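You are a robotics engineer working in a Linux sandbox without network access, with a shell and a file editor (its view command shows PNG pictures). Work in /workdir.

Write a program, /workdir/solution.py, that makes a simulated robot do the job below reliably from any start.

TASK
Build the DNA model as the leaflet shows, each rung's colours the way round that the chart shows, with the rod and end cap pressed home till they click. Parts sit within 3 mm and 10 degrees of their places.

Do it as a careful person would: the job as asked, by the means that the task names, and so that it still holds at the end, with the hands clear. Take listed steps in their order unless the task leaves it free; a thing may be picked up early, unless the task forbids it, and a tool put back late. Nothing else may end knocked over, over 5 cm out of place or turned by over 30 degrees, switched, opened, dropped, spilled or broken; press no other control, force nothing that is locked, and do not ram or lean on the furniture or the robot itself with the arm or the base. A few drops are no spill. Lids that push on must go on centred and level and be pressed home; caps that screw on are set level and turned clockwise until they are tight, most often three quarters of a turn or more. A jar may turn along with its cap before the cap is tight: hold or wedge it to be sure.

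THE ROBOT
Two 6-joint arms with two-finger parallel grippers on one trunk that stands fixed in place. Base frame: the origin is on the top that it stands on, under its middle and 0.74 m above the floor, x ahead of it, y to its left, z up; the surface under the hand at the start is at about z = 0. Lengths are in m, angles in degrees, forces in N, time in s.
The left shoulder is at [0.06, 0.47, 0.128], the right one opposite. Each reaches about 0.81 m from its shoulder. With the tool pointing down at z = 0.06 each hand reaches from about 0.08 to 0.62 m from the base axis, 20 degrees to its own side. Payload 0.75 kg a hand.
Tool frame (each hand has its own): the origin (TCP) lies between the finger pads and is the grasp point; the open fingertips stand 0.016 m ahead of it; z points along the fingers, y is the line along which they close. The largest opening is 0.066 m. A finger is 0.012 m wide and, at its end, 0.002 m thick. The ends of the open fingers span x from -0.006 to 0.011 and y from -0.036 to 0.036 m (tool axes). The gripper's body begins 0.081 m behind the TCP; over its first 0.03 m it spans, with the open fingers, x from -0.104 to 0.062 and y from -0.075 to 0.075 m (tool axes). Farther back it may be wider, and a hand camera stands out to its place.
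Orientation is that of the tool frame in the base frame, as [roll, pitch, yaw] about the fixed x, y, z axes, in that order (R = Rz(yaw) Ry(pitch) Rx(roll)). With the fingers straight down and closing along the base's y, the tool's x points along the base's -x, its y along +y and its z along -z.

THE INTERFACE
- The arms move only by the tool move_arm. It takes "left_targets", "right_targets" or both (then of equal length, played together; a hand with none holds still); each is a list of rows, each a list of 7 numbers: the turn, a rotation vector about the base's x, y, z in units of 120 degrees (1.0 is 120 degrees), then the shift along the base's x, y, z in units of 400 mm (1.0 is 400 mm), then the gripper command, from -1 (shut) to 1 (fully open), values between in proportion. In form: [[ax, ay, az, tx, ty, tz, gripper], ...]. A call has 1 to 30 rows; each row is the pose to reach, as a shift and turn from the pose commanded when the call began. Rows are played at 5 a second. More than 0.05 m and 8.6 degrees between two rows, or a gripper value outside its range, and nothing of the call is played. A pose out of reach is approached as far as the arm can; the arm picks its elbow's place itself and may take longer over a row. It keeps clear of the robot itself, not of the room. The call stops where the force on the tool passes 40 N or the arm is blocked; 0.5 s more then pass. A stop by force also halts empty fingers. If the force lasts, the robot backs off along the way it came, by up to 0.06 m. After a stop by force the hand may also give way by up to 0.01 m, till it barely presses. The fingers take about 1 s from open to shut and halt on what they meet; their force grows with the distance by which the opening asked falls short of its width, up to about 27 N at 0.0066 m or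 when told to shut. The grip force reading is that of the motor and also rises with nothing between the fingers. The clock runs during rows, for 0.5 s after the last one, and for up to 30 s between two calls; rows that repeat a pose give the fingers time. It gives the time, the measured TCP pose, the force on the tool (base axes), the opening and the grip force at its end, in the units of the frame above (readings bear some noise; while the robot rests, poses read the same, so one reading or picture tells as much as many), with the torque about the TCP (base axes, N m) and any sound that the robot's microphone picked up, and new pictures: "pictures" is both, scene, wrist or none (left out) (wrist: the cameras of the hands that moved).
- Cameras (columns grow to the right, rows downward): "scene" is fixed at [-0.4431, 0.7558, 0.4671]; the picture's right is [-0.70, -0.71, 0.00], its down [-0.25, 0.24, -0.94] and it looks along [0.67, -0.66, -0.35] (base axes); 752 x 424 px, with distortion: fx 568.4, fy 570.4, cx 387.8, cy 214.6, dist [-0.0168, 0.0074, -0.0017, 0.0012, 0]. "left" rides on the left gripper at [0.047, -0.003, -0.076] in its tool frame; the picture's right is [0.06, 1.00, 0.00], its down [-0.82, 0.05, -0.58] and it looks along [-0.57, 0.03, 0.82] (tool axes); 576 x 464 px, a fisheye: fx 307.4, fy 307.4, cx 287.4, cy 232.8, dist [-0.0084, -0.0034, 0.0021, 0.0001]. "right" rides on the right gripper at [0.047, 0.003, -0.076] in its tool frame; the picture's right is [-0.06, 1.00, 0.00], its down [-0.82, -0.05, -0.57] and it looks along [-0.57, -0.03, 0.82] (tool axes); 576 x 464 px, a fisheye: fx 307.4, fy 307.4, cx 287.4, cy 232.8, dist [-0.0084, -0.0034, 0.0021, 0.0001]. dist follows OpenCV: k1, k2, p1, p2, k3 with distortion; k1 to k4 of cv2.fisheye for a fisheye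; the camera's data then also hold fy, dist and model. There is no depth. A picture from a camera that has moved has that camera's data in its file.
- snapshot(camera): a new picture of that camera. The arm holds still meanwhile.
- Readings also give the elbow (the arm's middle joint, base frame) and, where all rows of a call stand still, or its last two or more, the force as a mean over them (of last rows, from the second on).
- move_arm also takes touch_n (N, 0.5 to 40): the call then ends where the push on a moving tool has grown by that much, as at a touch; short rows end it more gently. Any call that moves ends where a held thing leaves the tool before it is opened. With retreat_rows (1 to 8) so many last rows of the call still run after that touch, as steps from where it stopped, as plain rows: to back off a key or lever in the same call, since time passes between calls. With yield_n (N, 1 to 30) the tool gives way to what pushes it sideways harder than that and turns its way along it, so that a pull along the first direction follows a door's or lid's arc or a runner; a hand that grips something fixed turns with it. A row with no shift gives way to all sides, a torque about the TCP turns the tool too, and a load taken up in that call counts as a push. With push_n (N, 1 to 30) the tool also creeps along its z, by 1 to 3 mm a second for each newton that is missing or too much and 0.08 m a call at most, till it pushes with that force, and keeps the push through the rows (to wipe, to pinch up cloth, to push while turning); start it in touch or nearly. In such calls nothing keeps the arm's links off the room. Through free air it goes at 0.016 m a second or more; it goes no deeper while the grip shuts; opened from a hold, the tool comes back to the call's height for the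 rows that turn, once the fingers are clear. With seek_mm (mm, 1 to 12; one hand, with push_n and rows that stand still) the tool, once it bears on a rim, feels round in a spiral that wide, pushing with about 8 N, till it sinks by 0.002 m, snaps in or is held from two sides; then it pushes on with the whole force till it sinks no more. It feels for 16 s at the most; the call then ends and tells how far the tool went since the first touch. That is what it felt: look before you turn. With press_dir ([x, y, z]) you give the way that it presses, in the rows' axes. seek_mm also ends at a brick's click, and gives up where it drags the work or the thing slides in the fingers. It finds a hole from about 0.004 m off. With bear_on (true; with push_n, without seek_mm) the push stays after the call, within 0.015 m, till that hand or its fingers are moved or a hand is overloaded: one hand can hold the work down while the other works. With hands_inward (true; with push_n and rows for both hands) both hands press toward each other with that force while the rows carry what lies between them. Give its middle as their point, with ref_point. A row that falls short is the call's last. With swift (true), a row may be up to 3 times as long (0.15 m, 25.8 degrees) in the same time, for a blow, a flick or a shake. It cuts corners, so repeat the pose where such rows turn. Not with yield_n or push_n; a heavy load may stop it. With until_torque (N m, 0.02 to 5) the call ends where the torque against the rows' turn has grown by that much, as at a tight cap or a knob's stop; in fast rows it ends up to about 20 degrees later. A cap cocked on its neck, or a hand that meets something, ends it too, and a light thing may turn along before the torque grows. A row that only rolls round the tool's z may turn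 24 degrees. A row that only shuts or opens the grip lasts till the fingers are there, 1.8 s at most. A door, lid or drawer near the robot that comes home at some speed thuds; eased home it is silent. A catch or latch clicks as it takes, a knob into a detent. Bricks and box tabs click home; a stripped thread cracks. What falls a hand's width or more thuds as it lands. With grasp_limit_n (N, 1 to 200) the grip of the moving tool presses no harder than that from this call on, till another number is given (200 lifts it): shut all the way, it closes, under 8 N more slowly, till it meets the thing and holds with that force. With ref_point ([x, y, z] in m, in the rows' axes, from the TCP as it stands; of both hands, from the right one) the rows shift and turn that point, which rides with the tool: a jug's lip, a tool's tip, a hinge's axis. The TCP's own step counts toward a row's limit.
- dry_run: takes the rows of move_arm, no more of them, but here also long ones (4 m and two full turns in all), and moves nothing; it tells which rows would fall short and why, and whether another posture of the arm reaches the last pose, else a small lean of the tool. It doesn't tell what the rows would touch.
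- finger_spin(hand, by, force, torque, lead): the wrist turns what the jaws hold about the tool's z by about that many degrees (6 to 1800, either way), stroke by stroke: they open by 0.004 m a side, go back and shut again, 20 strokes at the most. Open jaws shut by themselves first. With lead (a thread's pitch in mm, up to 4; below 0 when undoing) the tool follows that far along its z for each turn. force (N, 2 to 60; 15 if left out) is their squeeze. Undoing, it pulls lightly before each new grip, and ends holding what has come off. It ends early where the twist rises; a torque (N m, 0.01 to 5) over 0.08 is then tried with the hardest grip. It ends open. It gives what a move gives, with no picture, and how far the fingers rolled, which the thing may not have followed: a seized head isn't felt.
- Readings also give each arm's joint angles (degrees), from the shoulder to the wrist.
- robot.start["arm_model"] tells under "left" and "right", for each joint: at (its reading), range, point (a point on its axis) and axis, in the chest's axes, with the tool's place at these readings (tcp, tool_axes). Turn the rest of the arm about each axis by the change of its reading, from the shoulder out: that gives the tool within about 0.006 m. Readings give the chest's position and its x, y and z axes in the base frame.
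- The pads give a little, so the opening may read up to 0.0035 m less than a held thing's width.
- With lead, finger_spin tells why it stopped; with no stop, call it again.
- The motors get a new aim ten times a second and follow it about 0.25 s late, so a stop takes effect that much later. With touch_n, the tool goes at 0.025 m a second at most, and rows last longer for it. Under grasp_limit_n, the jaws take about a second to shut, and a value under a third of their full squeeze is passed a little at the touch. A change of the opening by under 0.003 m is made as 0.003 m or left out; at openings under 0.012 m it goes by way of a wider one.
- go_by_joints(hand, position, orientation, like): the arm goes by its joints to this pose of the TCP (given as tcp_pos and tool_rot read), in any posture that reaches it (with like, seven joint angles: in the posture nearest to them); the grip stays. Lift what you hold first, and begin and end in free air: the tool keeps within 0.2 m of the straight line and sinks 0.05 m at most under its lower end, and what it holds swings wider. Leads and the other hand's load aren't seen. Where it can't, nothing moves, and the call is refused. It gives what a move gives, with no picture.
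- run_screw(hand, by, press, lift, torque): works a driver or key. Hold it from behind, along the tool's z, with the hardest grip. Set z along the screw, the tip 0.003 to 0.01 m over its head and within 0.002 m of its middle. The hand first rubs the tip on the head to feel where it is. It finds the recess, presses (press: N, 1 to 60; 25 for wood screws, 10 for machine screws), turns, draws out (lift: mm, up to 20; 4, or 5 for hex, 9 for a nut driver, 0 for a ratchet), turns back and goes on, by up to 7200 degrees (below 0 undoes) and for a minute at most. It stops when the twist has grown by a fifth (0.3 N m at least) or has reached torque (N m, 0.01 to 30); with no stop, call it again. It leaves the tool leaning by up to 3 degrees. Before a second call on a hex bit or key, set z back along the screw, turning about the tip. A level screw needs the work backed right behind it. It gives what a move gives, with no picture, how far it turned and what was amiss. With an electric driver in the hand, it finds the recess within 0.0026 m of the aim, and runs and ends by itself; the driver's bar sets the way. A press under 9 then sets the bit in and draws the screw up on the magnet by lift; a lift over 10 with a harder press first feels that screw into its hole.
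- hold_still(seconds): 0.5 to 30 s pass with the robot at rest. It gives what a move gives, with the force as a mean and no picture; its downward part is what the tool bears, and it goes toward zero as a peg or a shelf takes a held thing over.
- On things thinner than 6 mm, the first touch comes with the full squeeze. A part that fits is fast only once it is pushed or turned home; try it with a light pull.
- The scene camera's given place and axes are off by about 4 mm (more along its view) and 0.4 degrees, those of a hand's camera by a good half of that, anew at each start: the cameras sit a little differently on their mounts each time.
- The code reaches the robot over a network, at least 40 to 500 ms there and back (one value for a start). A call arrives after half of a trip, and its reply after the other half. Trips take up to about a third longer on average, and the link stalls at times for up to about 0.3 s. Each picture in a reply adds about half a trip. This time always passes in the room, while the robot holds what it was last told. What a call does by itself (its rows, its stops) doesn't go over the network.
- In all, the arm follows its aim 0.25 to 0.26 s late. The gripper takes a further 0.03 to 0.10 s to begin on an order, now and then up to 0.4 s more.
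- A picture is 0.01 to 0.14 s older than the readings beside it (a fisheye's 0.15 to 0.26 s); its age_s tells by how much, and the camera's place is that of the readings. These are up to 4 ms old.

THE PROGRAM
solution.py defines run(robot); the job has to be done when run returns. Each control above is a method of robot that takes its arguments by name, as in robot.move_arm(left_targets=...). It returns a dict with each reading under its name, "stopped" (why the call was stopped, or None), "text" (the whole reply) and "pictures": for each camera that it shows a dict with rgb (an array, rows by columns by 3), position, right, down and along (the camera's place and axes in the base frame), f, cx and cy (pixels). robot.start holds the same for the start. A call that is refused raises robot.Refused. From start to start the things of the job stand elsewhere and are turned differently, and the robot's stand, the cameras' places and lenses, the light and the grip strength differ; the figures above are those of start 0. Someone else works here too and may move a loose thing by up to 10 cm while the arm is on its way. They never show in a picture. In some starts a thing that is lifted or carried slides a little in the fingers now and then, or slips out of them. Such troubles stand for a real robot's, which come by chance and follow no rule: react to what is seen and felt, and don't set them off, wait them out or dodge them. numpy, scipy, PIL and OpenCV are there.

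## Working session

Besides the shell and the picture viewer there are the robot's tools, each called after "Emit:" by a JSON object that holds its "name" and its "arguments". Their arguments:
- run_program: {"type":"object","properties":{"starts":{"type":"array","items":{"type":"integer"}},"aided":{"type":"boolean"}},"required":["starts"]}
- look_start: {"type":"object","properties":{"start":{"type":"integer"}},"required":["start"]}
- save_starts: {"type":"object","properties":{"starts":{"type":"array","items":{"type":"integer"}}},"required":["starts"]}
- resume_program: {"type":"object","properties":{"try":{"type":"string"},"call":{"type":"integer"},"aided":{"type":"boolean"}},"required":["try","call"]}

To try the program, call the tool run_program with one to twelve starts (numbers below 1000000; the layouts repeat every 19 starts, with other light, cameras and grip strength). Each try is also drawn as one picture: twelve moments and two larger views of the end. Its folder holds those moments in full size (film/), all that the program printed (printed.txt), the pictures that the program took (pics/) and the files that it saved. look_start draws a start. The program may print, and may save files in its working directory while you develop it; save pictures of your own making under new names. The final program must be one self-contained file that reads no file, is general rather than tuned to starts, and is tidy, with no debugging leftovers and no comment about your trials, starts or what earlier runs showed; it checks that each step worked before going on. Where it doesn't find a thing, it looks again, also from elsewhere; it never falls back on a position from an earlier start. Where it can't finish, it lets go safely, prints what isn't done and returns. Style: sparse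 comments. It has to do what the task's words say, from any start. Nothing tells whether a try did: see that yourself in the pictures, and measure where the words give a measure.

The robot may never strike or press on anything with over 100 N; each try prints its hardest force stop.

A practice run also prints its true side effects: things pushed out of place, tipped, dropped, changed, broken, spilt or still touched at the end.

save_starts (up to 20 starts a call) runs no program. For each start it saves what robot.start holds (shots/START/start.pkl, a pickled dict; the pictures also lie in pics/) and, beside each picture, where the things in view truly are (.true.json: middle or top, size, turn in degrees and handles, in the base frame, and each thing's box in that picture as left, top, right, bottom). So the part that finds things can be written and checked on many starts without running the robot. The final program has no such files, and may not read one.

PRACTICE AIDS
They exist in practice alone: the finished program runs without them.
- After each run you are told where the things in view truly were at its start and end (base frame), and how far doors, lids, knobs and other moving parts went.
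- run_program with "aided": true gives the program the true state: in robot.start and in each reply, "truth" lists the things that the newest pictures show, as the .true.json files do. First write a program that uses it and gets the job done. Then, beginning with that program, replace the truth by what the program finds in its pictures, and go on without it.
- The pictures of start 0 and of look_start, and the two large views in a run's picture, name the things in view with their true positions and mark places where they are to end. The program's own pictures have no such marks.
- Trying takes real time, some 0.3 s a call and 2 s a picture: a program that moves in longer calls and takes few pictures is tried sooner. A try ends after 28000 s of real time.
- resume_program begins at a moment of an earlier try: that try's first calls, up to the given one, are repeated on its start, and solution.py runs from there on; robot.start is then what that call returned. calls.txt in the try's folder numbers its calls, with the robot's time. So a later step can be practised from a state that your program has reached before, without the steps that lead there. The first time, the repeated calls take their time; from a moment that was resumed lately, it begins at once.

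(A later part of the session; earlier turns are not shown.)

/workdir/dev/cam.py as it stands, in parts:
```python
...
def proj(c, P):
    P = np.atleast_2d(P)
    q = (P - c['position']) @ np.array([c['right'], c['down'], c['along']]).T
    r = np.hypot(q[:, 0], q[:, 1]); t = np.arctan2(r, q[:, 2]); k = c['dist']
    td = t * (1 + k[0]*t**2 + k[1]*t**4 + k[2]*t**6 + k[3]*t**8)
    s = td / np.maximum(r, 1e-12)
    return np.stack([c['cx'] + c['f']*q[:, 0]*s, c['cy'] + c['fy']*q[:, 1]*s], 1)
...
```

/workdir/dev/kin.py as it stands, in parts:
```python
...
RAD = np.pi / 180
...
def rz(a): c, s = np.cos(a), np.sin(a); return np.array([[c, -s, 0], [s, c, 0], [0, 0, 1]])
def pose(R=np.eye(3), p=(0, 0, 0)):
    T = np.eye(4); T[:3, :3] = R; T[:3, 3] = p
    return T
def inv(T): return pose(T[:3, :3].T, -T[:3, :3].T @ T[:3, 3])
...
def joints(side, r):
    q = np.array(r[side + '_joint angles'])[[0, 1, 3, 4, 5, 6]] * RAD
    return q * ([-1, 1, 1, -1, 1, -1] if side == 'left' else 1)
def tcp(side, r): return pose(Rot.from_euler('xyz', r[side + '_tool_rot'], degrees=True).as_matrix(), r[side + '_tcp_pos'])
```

View /tmp/a.png

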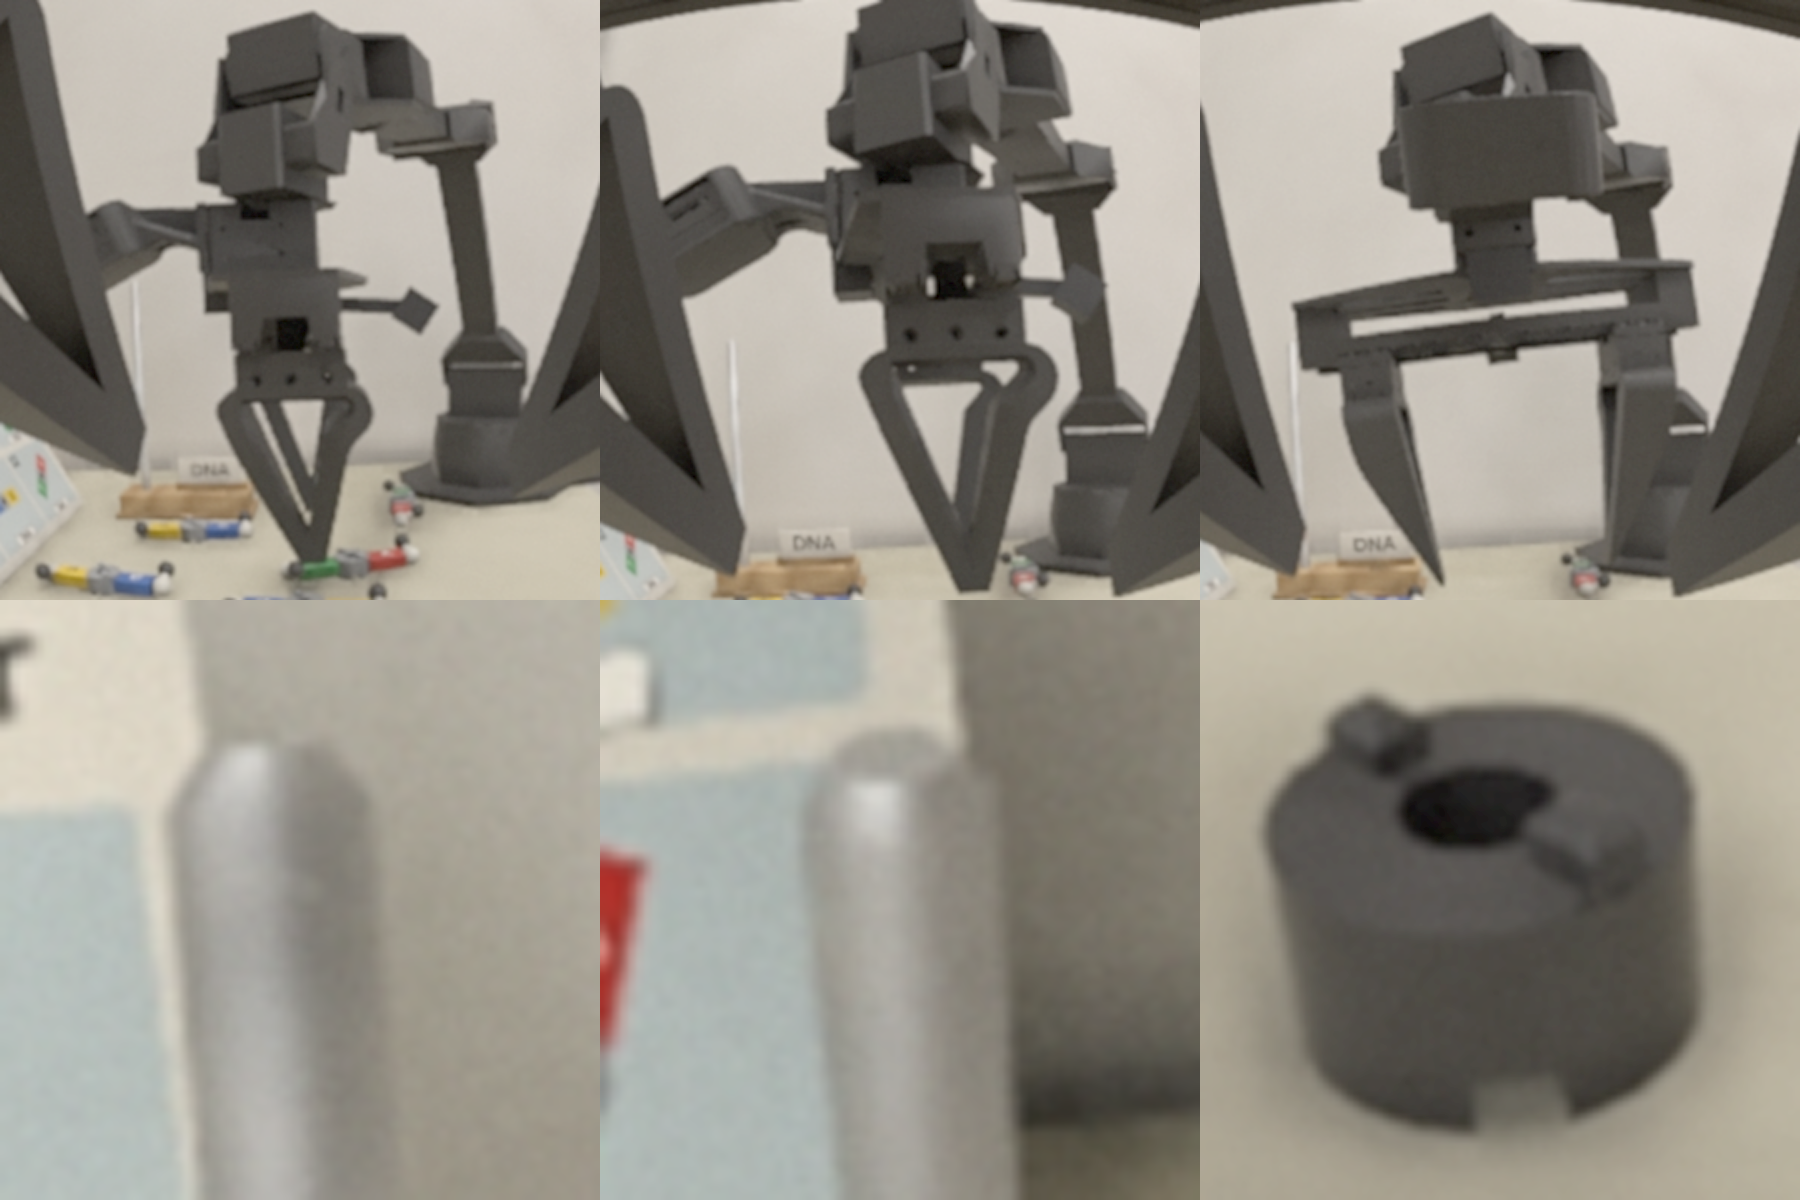

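```bash
cd /workdir; cat > dev/vis.py <<'EOF'
import cv2
from kin import *

TINT = dict(table=(1, 1, 1), red=(.88, .24, .25), green=(.22, .58, .33), blue=(.22, .36, .95), yellow=(1.08, .87, .15),
            hub=(.62, .64, .78), hole=(.1, .1, .12), white=(1.05, 1.07, 1.2), dark=(.26, .27, .32), foot=(.32, .46, .63),
            black=(.2, .2, .24), orange=(1.0, .44, .14), steel=(.85, .86, 1.0), wood=(.85, .62, .42), card=(.95, .96, 1.1))
G = dict(hub_r=.014, hub_h=.017, hole=.0054, bx1=.042, by=.0085, bz0=.002, bz1=.015, wx=.05, wz=.0085, wr=.008, dx=.0476, dy=.0155, dz=.0165, dr=.0065,
         fx=.075, fy=.055, fh=.008, fcy=0., disc_r=.031, disc_h=.018, boss_r=.015, boss_h=.031, fhole=.0053, sx=.038, sy0=-.049, sy1=-.039, sh=.018, gx=.0355, gy0=-.046, gy1=-.042,
         cap_r=.012, cap_h=.024)

def rung_shape(a, b, G=G):
    S = [('cyl', (G['hub_r'], 0, G['hub_h']), 'hub'), ('cyl', (G['hole'], G['hub_h'], G['hub_h'] + 1e-5), 'hole')]
    for s, c in ((1, a), (-1, b)):
        x = sorted((s * .011, s * G['bx1']))
        S += [('box', (x[0], -G['by'], G['bz0'], x[1], G['by'], G['bz1']), c), ('ball', (s * G['wx'], 0, G['wz'], G['wr']), 'white'),
              ('ball', (s * G['dx'], s * G['dy'], G['dz'], G['dr']), 'dark')]
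    return S
def foot_shape(G=G):
    return [('box', (-G['fx'], G['fcy'] - G['fy'], 0, G['fx'], G['fcy'] + G['fy'], G['fh']), 'foot'), ('cyl', (G['disc_r'], G['fh'], G['disc_h']), 'foot'),
            ('cyl', (G['boss_r'], G['disc_h'], G['boss_h']), 'foot'), ('cyl', (G['fhole'], G['boss_h'], G['boss_h'] + 1e-5), 'hole'),
            ('box', (-G['sx'], G['sy0'], G['fh'], G['sx'], G['sy1'], G['sh']), 'foot'),
            ('box', (-G['gx'], G['gy0'], G['sh'], G['gx'], G['gy1'], G['sh'] + 1e-5), 'hole')]
def spacer_shape(G=G):
    return [('cyl', (G['hub_r'], 0, G['hub_h']), 'black'), ('cyl', (G['hole'], G['hub_h'], G['hub_h'] + 1e-5), 'hole')]
def cap_shape(G=G):
    return [('cyl', (G['cap_r'], 0, G['cap_h']), 'orange')]

def move(T, P): return P @ T[:3, :3].T + T[:3, 3]
def unit(v): return v / np.maximum(np.linalg.norm(v, axis=-1, keepdims=True), 1e-12)
def twist(x): return pose(Rot.from_rotvec(x[3:]).as_matrix(), x[:3])

class View:
    def __init__(s, pic):
        s.img = pic['rgb'].astype(np.float32)
        s.f = np.array([pic['f'], pic['fy']]); s.c = np.array([pic['cx'], pic['cy']]); s.k = np.array(pic['dist'])
        u, _, v = np.linalg.svd(np.array([pic['right'], pic['down'], pic['along']]).T)
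        s.T = pose(u @ v, pic['position'])
    def bend(s, t):
        t2 = t * t
        return 1 + t2 * (s.k[0] + t2 * (s.k[1] + t2 * (s.k[2] + t2 * s.k[3])))
    def pixel(s, Q):
        r = np.maximum(np.hypot(Q[..., 0], Q[..., 1]), 1e-12); t = np.arctan2(r, Q[..., 2])
        return s.c + s.f * Q[..., :2] * (t * s.bend(t) / r)[..., None]
    def project(s, P): return s.pixel(move(inv(s.T), P))
    def beam(s, uv):
        x = (np.asarray(uv, float) - s.c) / s.f
        td = np.maximum(np.linalg.norm(x, axis=-1), 1e-9); t = td
        for _ in range(4): t = td / s.bend(t)
        return np.concatenate([x * (np.sin(t) / td)[..., None], np.cos(t)[..., None]], -1)
    def ray(s, uv): return s.beam(uv) @ s.T[:3, :3].T
    def on_level(s, uv, z):
        d = s.ray(uv)
        return s.T[:3, 3] + d * ((z - s.T[2, 3]) / np.minimum(d[..., 2], -1e-3))[..., None]
    def at(s, uv, img=None):
        uv = np.asarray(uv, np.float32)
        m = uv.reshape(-1, uv.shape[-2], 2)
        out = cv2.remap(s.img if img is None else img, m, None, cv2.INTER_LINEAR, borderMode=cv2.BORDER_REPLICATE)
        return out.reshape(uv.shape[:-1] + out.shape[2:])

def hit(kind, g, o, d):
    """Distance along each ray to a solid, and how far the face that is hit looks up."""
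    with np.errstate(all='ignore'):
        if kind == 'ball':
            w = o - g[:3]; b = d @ w; t = -b - np.sqrt(b * b - w @ w + g[3] ** 2)
            return np.where(t > 0, t, np.inf), np.full(len(d), .6)
        if kind == 'box':
            a, b = (g[:3] - o) / d, (g[3:] - o) / d
            lo, hi = np.minimum(a, b), np.maximum(a, b)
            t, far, up = lo.max(1), hi.min(1), lo.argmax(1) == 2
        else:
            A = (d[:, :2] ** 2).sum(1); B = d[:, :2] @ o[:2]
            w = np.sqrt(B * B - A * (o[:2] @ o[:2] - g[0] ** 2))
            a, b = (g[1] - o[2]) / d[:, 2], (g[2] - o[2]) / d[:, 2]
            t = np.maximum((-B - w) / A, np.minimum(a, b)); far = np.minimum((-B + w) / A, np.maximum(a, b))
            up = np.minimum(a, b) > (-B - w) / A
        return np.where((t <= far) & (t > 0), t, np.inf), (up & (d[:, 2] < 0)) * 1.

def cast(scene, d):
    """scene: (shape, pose in the camera) pairs. Gives depth and expected colour for camera rays."""
    depth = np.full(len(d), np.inf); col = np.ones((len(d), 3)); who = np.full(len(d), -1)
    for i, (shape, T) in enumerate(scene):
        o, dd = -T[:3, 3] @ T[:3, :3], d @ T[:3, :3]
        for kind, g, c in shape:
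            t, up = hit(kind, np.array(g), o, dd)
            m = t < depth
            depth[m] = t[m]; col[m] = np.array(TINT[c]) * (.6 + .4 * up[m, None]); who[m] = i
    return depth, col, who

def outline(shape, eye, gap=.003):
    P, D = [], []
    def line(a, b):
        a, b = np.array(a), np.array(b)
        n = int(min(np.linalg.norm(b - a) / gap, 30))
        if n: P.append(a + (b - a) * ((np.arange(n) + .5) / n)[:, None]); D.append(np.tile(unit(b - a), (n, 1)))
    def ring(c, u, v, r, n):
        a = np.arange(n)[:, None] * 2 * np.pi / n
        P.append(c + r * (u * np.cos(a) + v * np.sin(a))); D.append(v * np.cos(a) - u * np.sin(a))
    X, Y, Z = np.eye(3)
    for kind, g, _ in shape:
        if kind == 'ball':
            w = eye - g[:3]; k = g[3] ** 2 / (w @ w); u = unit(np.cross(w, (.1, .2, 1)))
            ring(g[:3] + k * w, u, unit(np.cross(w, u)), g[3] * np.sqrt(1 - k), 20)
        elif kind == 'cyl':
            for z in g[1:] if g[2] - g[1] > 1e-4 else g[2:]: ring(z * Z, X, Y, g[0], 16 if g[0] < .008 else 32)
            for s in (1, -1):
                a = np.arctan2(eye[1], eye[0]) + s * np.arccos(min(1, g[0] / np.hypot(*eye[:2])))
                p = g[0] * (X * np.cos(a) + Y * np.sin(a)); line(p + g[1] * Z, p + g[2] * Z)
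        else:
            for i in range(3):
                for j in range(4):
                    a = np.array(g[:3], float); k1, k2 = (i + 1) % 3, (i + 2) % 3
                    a[k1], a[k2] = g[k1 + 3 * (j & 1)], g[k2 + 3 * (j >> 1)]
                    b = a.copy(); b[i] = g[i + 3]
                    if g[5] - g[2] > 1e-4 or a[2] == g[5]: line(a, b)
    return np.vstack(P), np.vstack(D)

def edges(view, scene, i, reach, free=None, counts=None):
    """Match the outline of scene[i] with the picture: model points, image normals, found pixels, weights."""
    shape, T = scene[i]
    P, D = outline(shape, -T[:3, 3] @ T[:3, :3])
    idx = np.arange(len(P))
    Q = move(T, P); uv = view.pixel(Q); t = unit(view.pixel(move(T, P + 1e-4 * D)) - uv); n = t[:, ::-1] * (1, -1)
    N = len(P); dist = np.linalg.norm(Q, axis=1)
    depth, col, _ = cast(scene, np.vstack([Q / dist[:, None], view.beam(uv + 1.2 * n), view.beam(uv - 1.2 * n), view.beam(uv + 2.8 * n), view.beam(uv - 2.8 * n)]))
    col = col.reshape(5, N, 3); step = (col[1] - col[2]) * view.white
    size = np.linalg.norm(step, axis=1)
    ok = (depth[:N] > dist - .0012) & (size > .07 * np.linalg.norm(view.white)) & (np.abs(col[1] - col[3]).max(1) + np.abs(col[2] - col[4]).max(1) < .05)
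    ok &= view.at(uv[None], view.free)[0] > .99
    if ok.sum() < 3: return np.zeros((0, 3)), np.zeros((0, 2)), np.zeros((0, 2)), np.zeros(0), idx[:0], 0
    P, uv, t, n, step, size, idx = (a[ok] for a in (P, uv, t, n, step, size, idx))
    s = np.arange(-reach - 1.5, reach + 1.6, .5)
    prof = sum(view.at(uv[:, None] + n[:, None] * s[:, None] + k * t[:, None]) for k in (-1, 0, 1)) / 3
    grad = prof[:, 4:] - prof[:, :-4]; s = s[2:-2]
    g = np.einsum('nsc,nc->ns', grad, step / size[:, None])
    g = g * (np.clip(g / (np.linalg.norm(grad, axis=2) + 1e-6), 0, 1) ** 2)
    score = np.minimum(g[:, 1:-1], .6 * size[:, None]) * (1 - .5 * (s[1:-1] / reach) ** 2) * (g[:, 1:-1] >= g[:, :-2]) * (g[:, 1:-1] >= g[:, 2:])
    j = score.argmax(1) + 1; r = np.arange(len(j))
    a, b, c = g[r, j - 1], g[r, j], g[r, j + 1]
    off = s[j] + .25 * (a - c) / np.minimum(a - 2 * b + c, -1e-6)
    good = (score.max(1) > 0) & (b > .15 * size) & (b > 3)
    w = np.clip(b / 25, .3, 1)
    return P[good], n[good], (uv + n * off[:, None])[good], w[good], idx[good], len(j)
EOF
cat > /tmp/f.py <<'EOF'
import sys; sys.path.insert(0,'dev')
from vis import *
import pickle
L=pickle.load(open('runs/005_start1/log.pkl','rb'))
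F=[r for t,r in L if t=='finger']
ims=[]
for r in F:
    s=list(r['pictures'])[0]; print(s,r[s+'_grip_width'],r[s+'_gripper_force'])
    ims.append((255*(r['pictures'][s]['rgb'][:,:,::-1]/255.)**.6).astype(np.uint8))
cv2.imwrite('/tmp/b.png',np.vstack([np.hstack([ims[i] for i in k]) for k in ((0,2,4),(5,7,9))]))
EOF
python3 /tmp/f.py
```

```text
left 0.066 0.1
left 0.0499 0.0
left 0.033 0.1
left 0.02 0.1
left 0.0 25.9
right 0.066 0.2
right 0.0499 0.1
right 0.033 0.0
right 0.02 0.1
right 0.0 25.6
```

View /tmp/b.png

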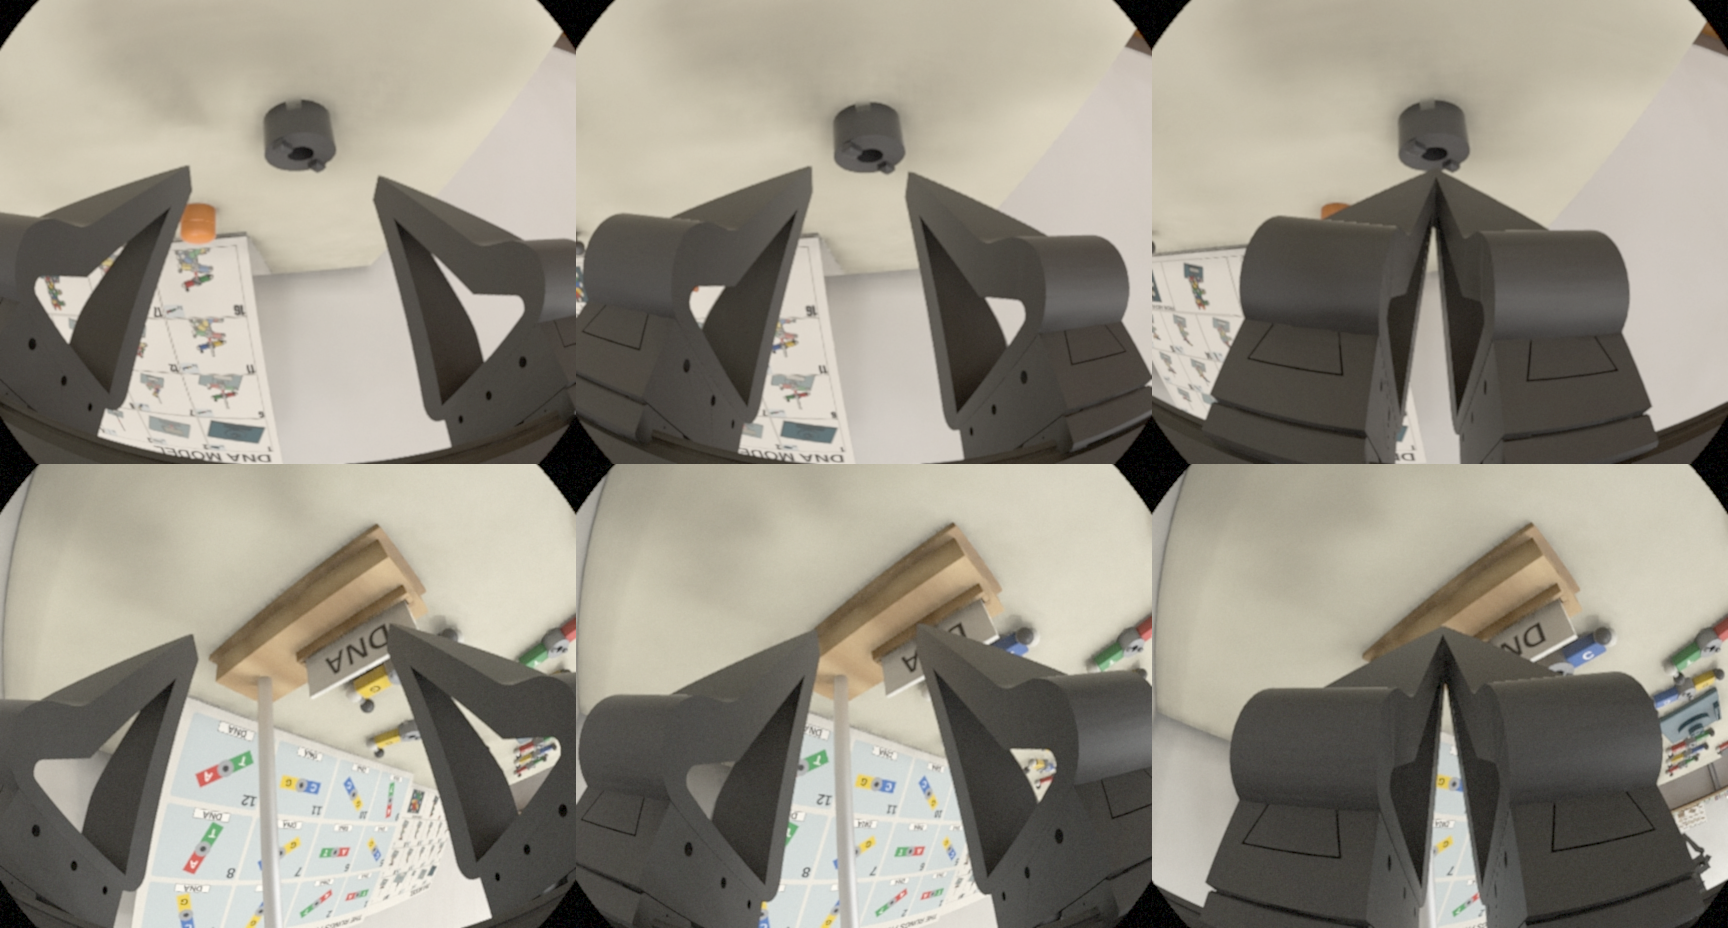

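```bash
cd /workdir; cat >> dev/vis.py <<'EOF'

FINGER = np.array([(.0062, 0, .016), (-.0062, 0, .016), (.0062, .002, .016), (-.0062, .002, .016), (.023, .02, -.034), (-.023, .02, -.034),
                   (.030, .001, -.052), (-.030, .001, -.052), (.030, .02, -.052), (-.030, .02, -.052), (.031, .001, -.06), (.031, .02, -.06),
                   (-.031, .001, -.06), (.02, .002, -.09), (-.024, .002, -.09), (.02, .02, -.09), (-.024, .02, -.09)])

def open_area(view, mount, width, grow=5):
    h, w = view.img.shape[:2]
    m = np.ones((h, w), np.uint8)
    f = np.linspace(0, 1, 12)[:, None, None, None]
    for s in (1, -1):
        P = move(inv(mount), (FINGER + (0, width / 2, 0)) * (1, s, 1))
        uv = view.pixel(P[:, None] * f + P[None] * (1 - f)).reshape(-1, 2)
        cv2.fillConvexPoly(m, cv2.convexHull(np.round(uv).astype(np.int32)), 0)
    v, u = np.mgrid[:h, :w]
    m[(np.hypot(u - view.c[0], v - view.c[1]) > 328) | (v > 440)] = 0
    return cv2.erode(m, np.ones((2 * grow + 1,) * 2, np.uint8), borderValue=0).astype(np.float32)

def load(r):
    s = list(r['pictures'])[0]
    v = View(r['pictures'][s]); v.side = s; v.tool = tcp(s, r); v.mount = inv(v.tool) @ v.T; v.read = v.T.copy()
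    v.free = open_area(v, v.mount, r[s + '_grip_width'])
    v.white = np.median(v.img[:200][v.free[:200] > 0], 0)
    return v
EOF
cat > /tmp/f.py <<'EOF'
import sys; sys.path.insert(0,'dev')
from vis import *
import pickle
L=pickle.load(open('runs/005_start1/log.pkl','rb'))
F=[r for t,r in L if t=='finger']
ims=[]
for r in F:
    v=load(r); s=v.side
    m=open_area(v,v.mount,r[s+'_grip_width'],0).astype(np.uint8)
    im=(255*(v.img[:,:,::-1]/255.)**.6).astype(np.uint8).copy()
    im[cv2.morphologyEx(m,cv2.MORPH_GRADIENT,np.ones((2,2),np.uint8))>0]=(0,0,255)
    ims.append(im)
cv2.imwrite('/tmp/b.png',np.vstack([np.hstack([ims[i] for i in k]) for k in ((0,2,4),(5,7,9))]))
EOF
python3 /tmp/f.py
cat > dev/ba0.py <<'EOF'
import sys; sys.path.insert(0,'dev')
from vis import *
import pickle
np.set_printoptions(precision=2,suppress=True,linewidth=200)
def shape_of(name,G=G):
    return {'red and green rung':lambda:rung_shape('red','green',G),'yellow and blue rung':lambda:rung_shape('yellow','blue',G),'model foot':lambda:foot_shape(G),'black spacer':lambda:spacer_shape(G)}[name]()
def truth_objs(r):
    return [(t['name'],pose(rz(t['yaw']*RAD),t['centre'][:2]+[0])) for t in r['truth'] if t['name'] in('red and green rung','yellow and blue rung','model foot','black spacer')]
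def draw(v,scene,im=None,S=2):
    if im is None: im=cv2.resize(v.img[:,:,::-1].astype(np.uint8),None,fx=S,fy=S,interpolation=cv2.INTER_CUBIC)
    for sh,T in scene:
        P,D=outline(sh,-T[:3,3]@T[:3,:3],.0015); Q=move(T,P); d=np.linalg.norm(Q,axis=1)
        ok=cast(scene,Q/d[:,None])[0]>d-.0012
        for u in v.pixel(Q[ok]): cv2.circle(im,tuple(np.round((u+.5)*S-.5).astype(int).tolist()),0,(255,0,255),-1)
    return im
def fit_cam(v,objs,reaches=(14,14,10,7,5,3,2,2),G=G):
    for reach in reaches:
        C=inv(v.T); sc=[(shape_of(n,G),C@T) for n,T in objs if (C@T)[2,3]>0.5*np.linalg.norm((C@T)[:3,3]) and np.linalg.norm((C@T)[:3,3])<.45]
        E=[edges(v,sc,i,reach) for i in range(len(sc))]
        Q=np.vstack([move(sc[i][1],e[0]) for i,e in enumerate(E)]); n,m,w=(np.concatenate([e[k] for e in E]) for k in(1,2,3))
        X=np.eye(4)
        for it in range(5):
            f=lambda T:((v.pixel(move(T,Q))-m)*n).sum(1)
            r=f(X); J=np.array([(f(twist(d*1e-6)@X)-r)/1e-6 for d in np.eye(6)]).T
            W=w/(1+(r/(.15*reach+.3))**2)
            x=-np.linalg.solve(J.T@(J*W[:,None])+np.diag([1e4]*3+[1e2]*3),J.T@(W*r)); X=twist(x)@X
        v.T=v.T@inv(X)
    return np.median(np.abs(r)),len(r),sum(e[5] for e in E)
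if __name__=='__main__':
    L=pickle.load(open('runs/005_start1/log.pkl','rb'))
    objs=truth_objs(L[0][1]); out=[]; ims=[]
    for t,r in L[:17]:
        v=load(r); q=fit_cam(v,objs)
        E=v.T@inv(v.mount)
        print(t,q,(E-v.tool)[:3,3]*1000,Rot.from_matrix(v.tool[:3,:3].T@E[:3,:3]).as_rotvec(degrees=True),joints('right',r)/RAD)
        C=inv(v.T); ims.append(draw(v,[(shape_of(n),C@T) for n,T in objs if (C@T)[2,3]>0])[:600])
    cv2.imwrite('/tmp/a.png',np.vstack([np.hstack([ims[i] for i in k]) for k in ((1,4),(8,16))]))
EOF
time python3 dev/ba0.py
```

```text
calR (np.float64(0.5334228247224161), 769, 1029) [-0.38 -0.44  3.1 ] [-1.44  0.81  0.72] [48.6 -0.1 94.  -0.8 85.9 28.6]
calR (np.float64(0.6245539698392827), 685, 936) [-2.42 -3.14 -2.08] [-0.95 -1.36  0.54] [57.3 16.7 82.9  0.6 80.7 -2.4]
calR (np.float64(0.5896143676779969), 679, 838) [ 2.34 -4.21  0.4 ] [-1.65 -0.29  1.14] [60.2 12.9 91.1  0.2 56.4 -0.4]
calR (np.float64(0.6003071684345216), 675, 865) [ 3.8  -5.64 -0.23] [-0.06 -0.25  1.63] [ 65.5  -2.  123.4 -11.3  18.8  14.7]
calR (np.float64(0.6472246458435722), 798, 1138) [-1.37 -8.3   5.16] [2.01 0.47 2.26] [ 68.5   3.  125.8 -67.6   7.1  73.4]
calR (np.float64(0.5580375151661657), 857, 1080) [ 7.   -7.6   2.39] [ 0.6  -0.07  1.85] [ 66.4   3.  126.8 -62.    2.3  63.9]
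calR (np.float64(0.5665352259322347), 859, 1082) [ 6.71 -7.56  1.97] [ 0.31 -0.08  1.88] [ 65.9   3.  126.9 -59.9   1.5  61.5]
calR (np.float64(0.5715665536013836), 850, 1079) [ 6.25 -7.64  2.26] [ 0.26 -0.01  1.84] [ 65.9   3.  127.  -57.6   1.9  59.2]
calR (np.float64(0.5760504046511665), 819, 1061) [ 6.76 -7.58  2.32] [ 0.23 -0.01  1.86] [ 65.9   3.  127.2 -53.4   1.6  54. ]
calR (np.float64(0.5271945415985103), 773, 1031) [ 0.7  -1.02  3.43] [-2.15 -0.13  0.88] [52.9  8.8 93.2  0.6 78.6 -6.8]
calR (np.float64(0.5711459630262812), 737, 1011) [-1.67 -2.51  2.31] [-0.37  1.5   0.93] [53.6  9.9 92.1 -1.1 78.8 73.6]
calR (np.float64(0.6137892905390396), 865, 1124) [-0.87 -8.47 -1.54] [1.33 0.99 1.09] [ 82.5  12.6 110.8 -52.6  61.9 109.8]
calR (np.float64(0.5879501675134167), 962, 1217) [ 1.96 -8.9  -1.08] [0.7  0.46 1.67] [ 77.    2.3 125.7 -62.5  35.2  95.3]
calR (np.float64(0.5682217588277002), 475, 622) [-1.49 -1.07  1.81] [-1.5   0.36  1.36] [ 49.1 -17.1 128.1   0.4  68.6  19.5]
calR (np.float64(0.48549098596811724), 565, 653) [-0.04 -4.36  2.67] [-1.23  0.09  1.39] [65.9  5.5 84.3 -3.2 55.4  7.1]
calR (np.float64(0.601786241044421), 866, 1002) [ 2.13 -5.78  2.  ] [-1.05 -0.02  1.64] [66.   6.9 97.7 -5.  40.6  8.1]
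calR (np.float64(0.6831122390535951), 682, 834) [ 5.17 -6.78  0.87] [-0.74 -0.07  1.6 ] [ 66.6  12.1 107.8  -8.2  25.7  12.5]
real	0m8.325s
user	0m8.361s
sys	0m0.180s
```

View /tmp/b.png

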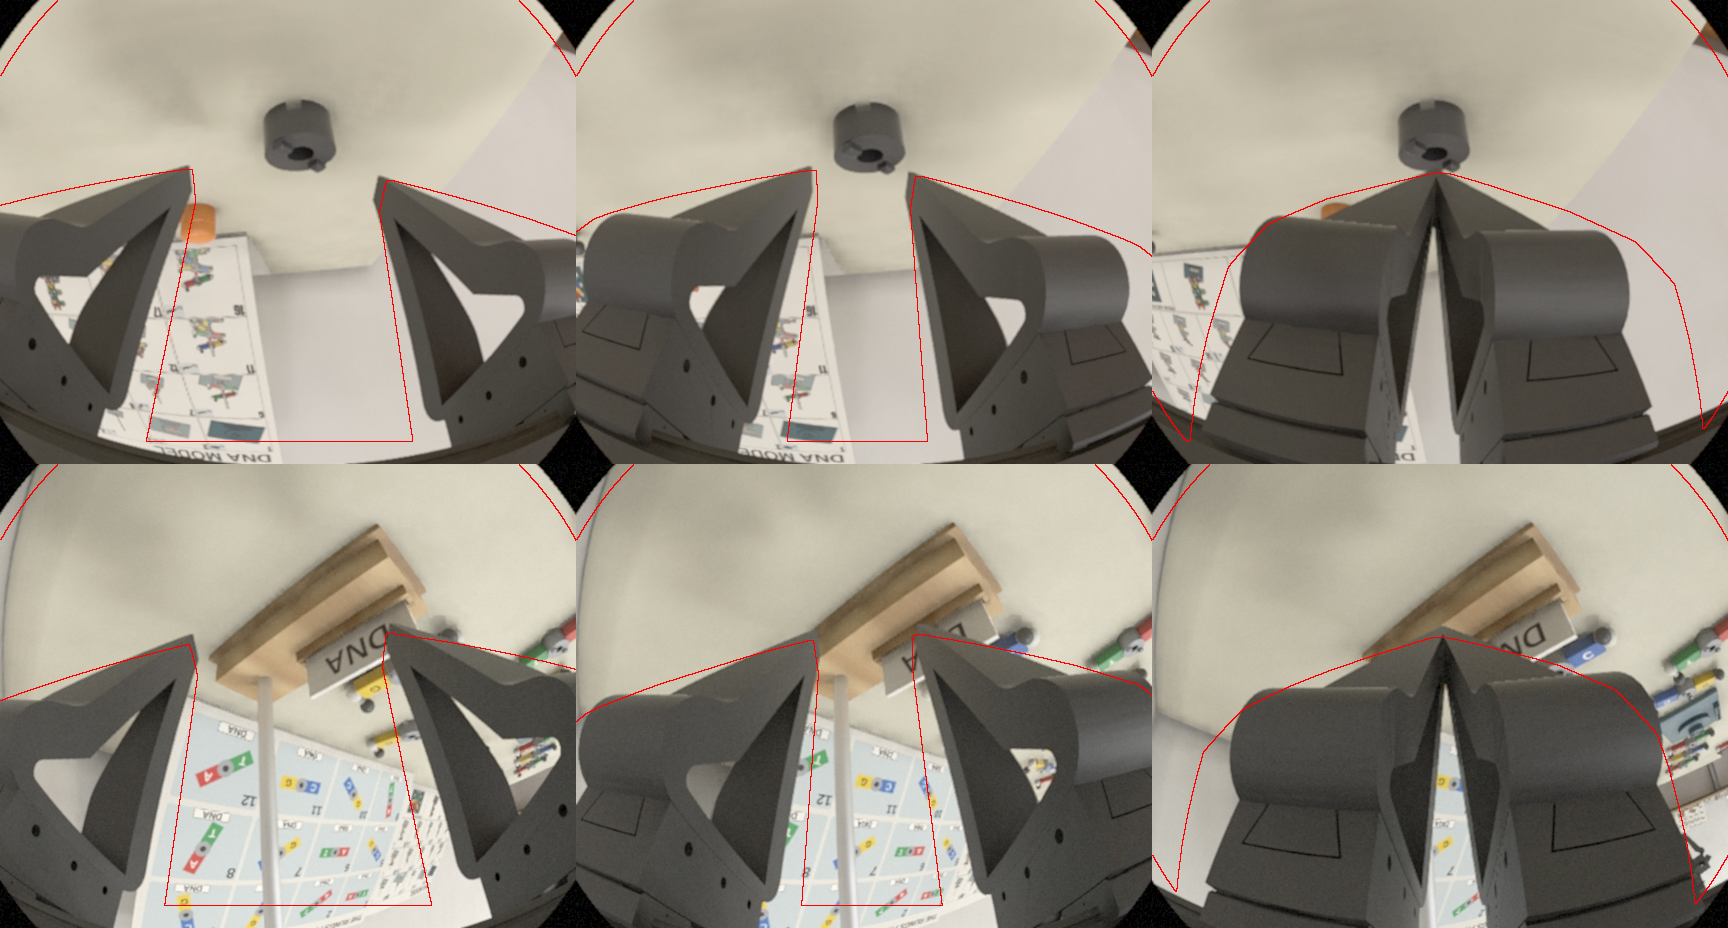

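View /tmp/a.png

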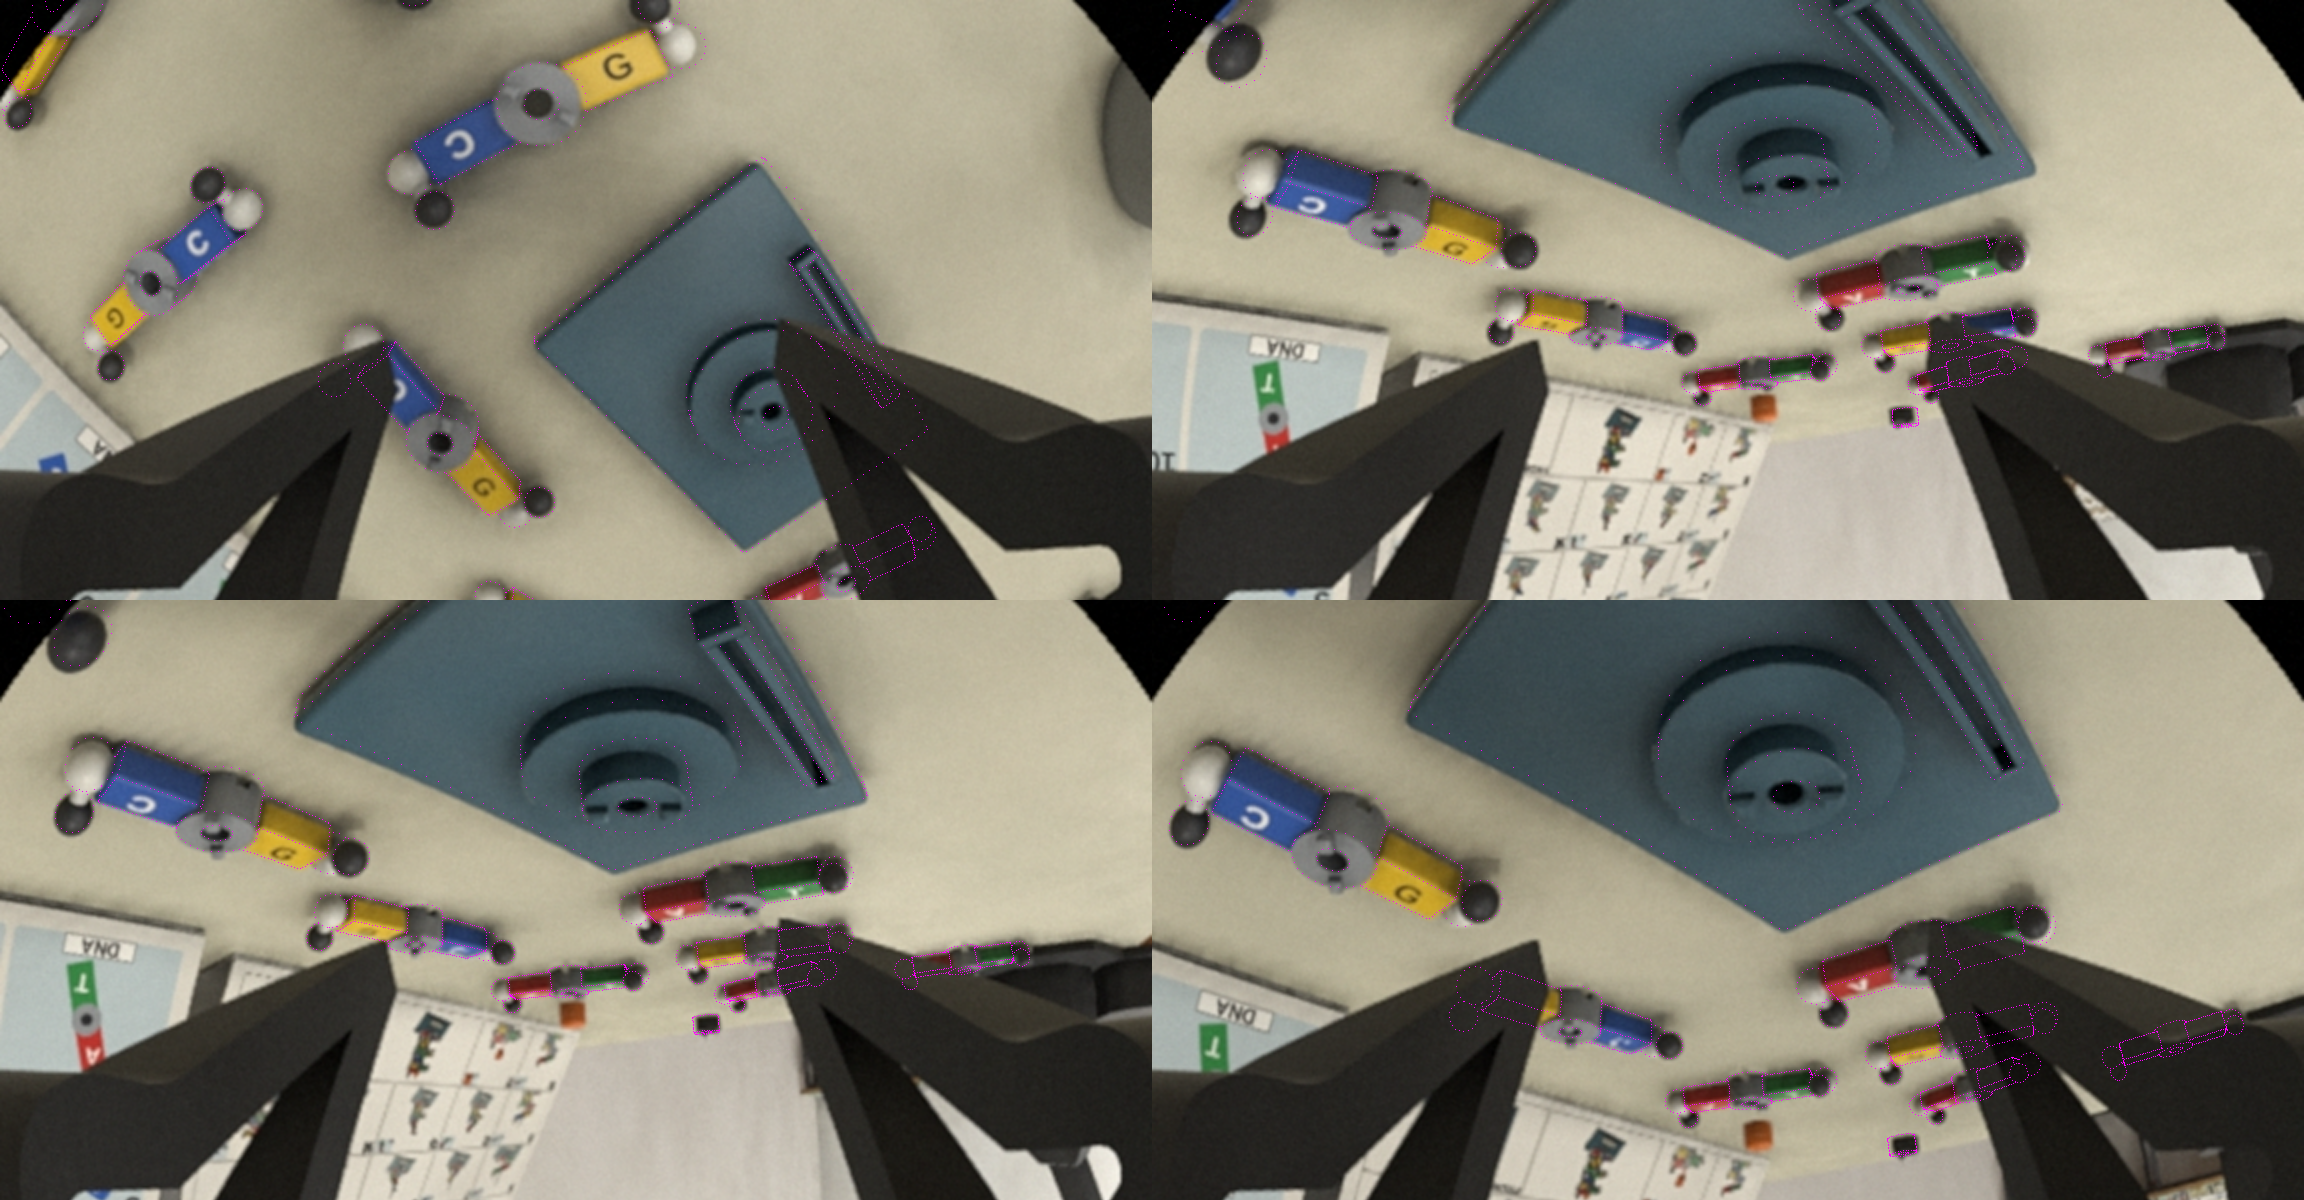

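```bash
cd /workdir; cat > dev/ba1.py <<'EOF'
from ba0 import *
from scipy.optimize import least_squares
from scipy.sparse import lil_matrix
import vis
L=pickle.load(open('runs/005_start1/log.pkl','rb'))
print([ (r['stopped']) for t,r in L[:17]])
objs=truth_objs(L[0][1]); O0=[T.copy() for n,T in objs]
L3=pickle.load(open('runs/003_start1/log.pkl','rb'))
recs=[r for t,r in L if t in('calR','back0','back3','back5','spacer')]+[r for t,r in L3[13:17]]
V=[load(r) for r in recs]
keep=[]
for v in V:
    try: q=fit_cam(v,objs); keep.append(v)
    except Exception as e: print(e)
V=[v for v,r in zip(V,recs) if v in keep and v.side=='right']
keys=[k for k in G if k not in('cap_r','cap_h','fx')]
for rnd,reach in enumerate((5,3,2)):
    obs=[]
    for a,v in enumerate(V):
        C=inv(v.T); ids=[i for i,(n,T) in enumerate(objs) if (C@T)[2,3]>0.5*np.linalg.norm((C@T)[:3,3]) and np.linalg.norm((C@T)[:3,3])<.35]
        sc=[(shape_of(objs[i][0]),C@objs[i][1]) for i in ids]
        for k,i in enumerate(ids):
            P,n,m,w,idx,_=edges(v,sc,k,reach)
            if len(P)<8: continue
            T=sc[k][1]; eye=-T[:3,3]@T[:3,:3]; dP=[]
            P0=outline(sc[k][0],eye)[0]
            for key in keys:
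                g=dict(G); g[key]+=1e-7
                P1=outline(shape_of(objs[i][0],g),eye)[0]
                if len(P1)!=len(P0): g[key]-=2e-7; P1=outline(shape_of(objs[i][0],g),eye)[0]; dP.append((P0-P1)[idx]/1e-7 if len(P1)==len(P0) else 0*P)
                else: dP.append((P1-P0)[idx]/1e-7)
            obs.append((a,i,P,n,m,w,np.array(dP)))
    nv,no,nk=len(V),len(objs),len(keys); N=6*nv+3*no+nk
    for it in range(3):
        H=np.zeros((N,N)); b=np.zeros(N); allr=[]
        for o,(a,i,P,n,m,w,dP) in enumerate(obs):
            v=V[a]; C=inv(v.T); T=objs[i][1]
            f=lambda X,Y,P:((v.pixel(move(X@C@T@Y,P))-m)*n).sum(1); I=np.eye(4)
            r=f(I,I,P); allr.append(r)
            J=[(f(twist(d*1e-6),I,P)-r)/1e-6 for d in np.eye(6)]+[(f(I,twist(d*1e-6),P)-r)/1e-6 for d in np.eye(6)[[0,1,5]]]+[(f(I,I,P+d*1e-6)-r)/1e-6 for d in dP]
            J=np.array(J).T; W=w/(1+(r/(.15*reach+.3))**2)
            ix=np.r_[6*a:6*a+6,6*nv+3*i:6*nv+3*i+3,N-nk:N]
            H[np.ix_(ix,ix)]+=J.T@(J*W[:,None]); b[ix]+=J.T@(W*r)
        for i,(n,T) in enumerate(objs):
            d=inv(O0[i])@T; ix=np.arange(6*nv+3*i,6*nv+3*i+3); w=np.array([1e8,1e8,1e4]); H[ix,ix]+=w; b[ix]+=w*[d[0,3],d[1,3],d[1,0]]
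        H+=np.eye(N)*10; H[np.arange(N-nk,N),np.arange(N-nk,N)]+=1e6
        x=-np.linalg.solve(H,b)
        for a,v in enumerate(V): v.T=v.T@inv(twist(x[6*a:6*a+6]))
        for i in range(no): d=x[6*nv+3*i:][:3]; objs[i]=(objs[i][0],objs[i][1]@pose(rz(d[2]),[d[0],d[1],0]))
        for k,key in enumerate(keys): G[key]+=x[N-nk+k]
        obs=[(a,i,P+np.einsum('k,knc->nc',x[N-nk:],dP),n,m,w,dP) for a,i,P,n,m,w,dP in obs]
    print(np.median(np.abs(np.concatenate(allr))),{k:round(float(G[k])*1000,2) for k in G})
print(np.array([(inv(a)@b[1])[[0,1,1],[3,3,0]]*[1000,1000,57.3] for a,b in zip(O0,objs)]).T)
pickle.dump(([(v.T,v.read,v.tool,v.mount) for v in V],G,objs),open('/tmp/ba.pkl','wb'))
EOF
cd /workdir; PYTHONPATH=dev python3 dev/ba1.py; grep -c . runs/005_start1/calls.txt; python3 -c "
import pickle
L=pickle.load(open('runs/005_start1/log.pkl','rb'))
print(L[5][1].keys())"
```

```text
169
dict_keys(['stopped', 'text', 'time', 'left_tcp_pos', 'left_tool_rot', 'left_wrist_force', 'left_moment', 'left_grip_width', 'left_gripper_force', 'left_joint angles', 'left_elbow', 'right_tcp_pos', 'right_tool_rot', 'right_wrist_force', 'right_moment', 'right_grip_width', 'right_gripper_force', 'right_joint angles', 'right_elbow', 'right hand out of reach, approached as far as the arm can', "right joints allow a turn about the tool's z of", 'chest position', 'chest axes', 'truth', 'pictures', 'taken'])Traceback (most recent call last):
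  File "/workdir/dev/ba1.py", line 1, in <module>
    from ba0 import *
  File "/workdir/dev/ba0.py", line 2, in <module>
    from vis import *
  File "/workdir/dev/vis.py", line 1, in <module>
    import cv2
ModuleNotFoundError: No module named 'cv2'
```

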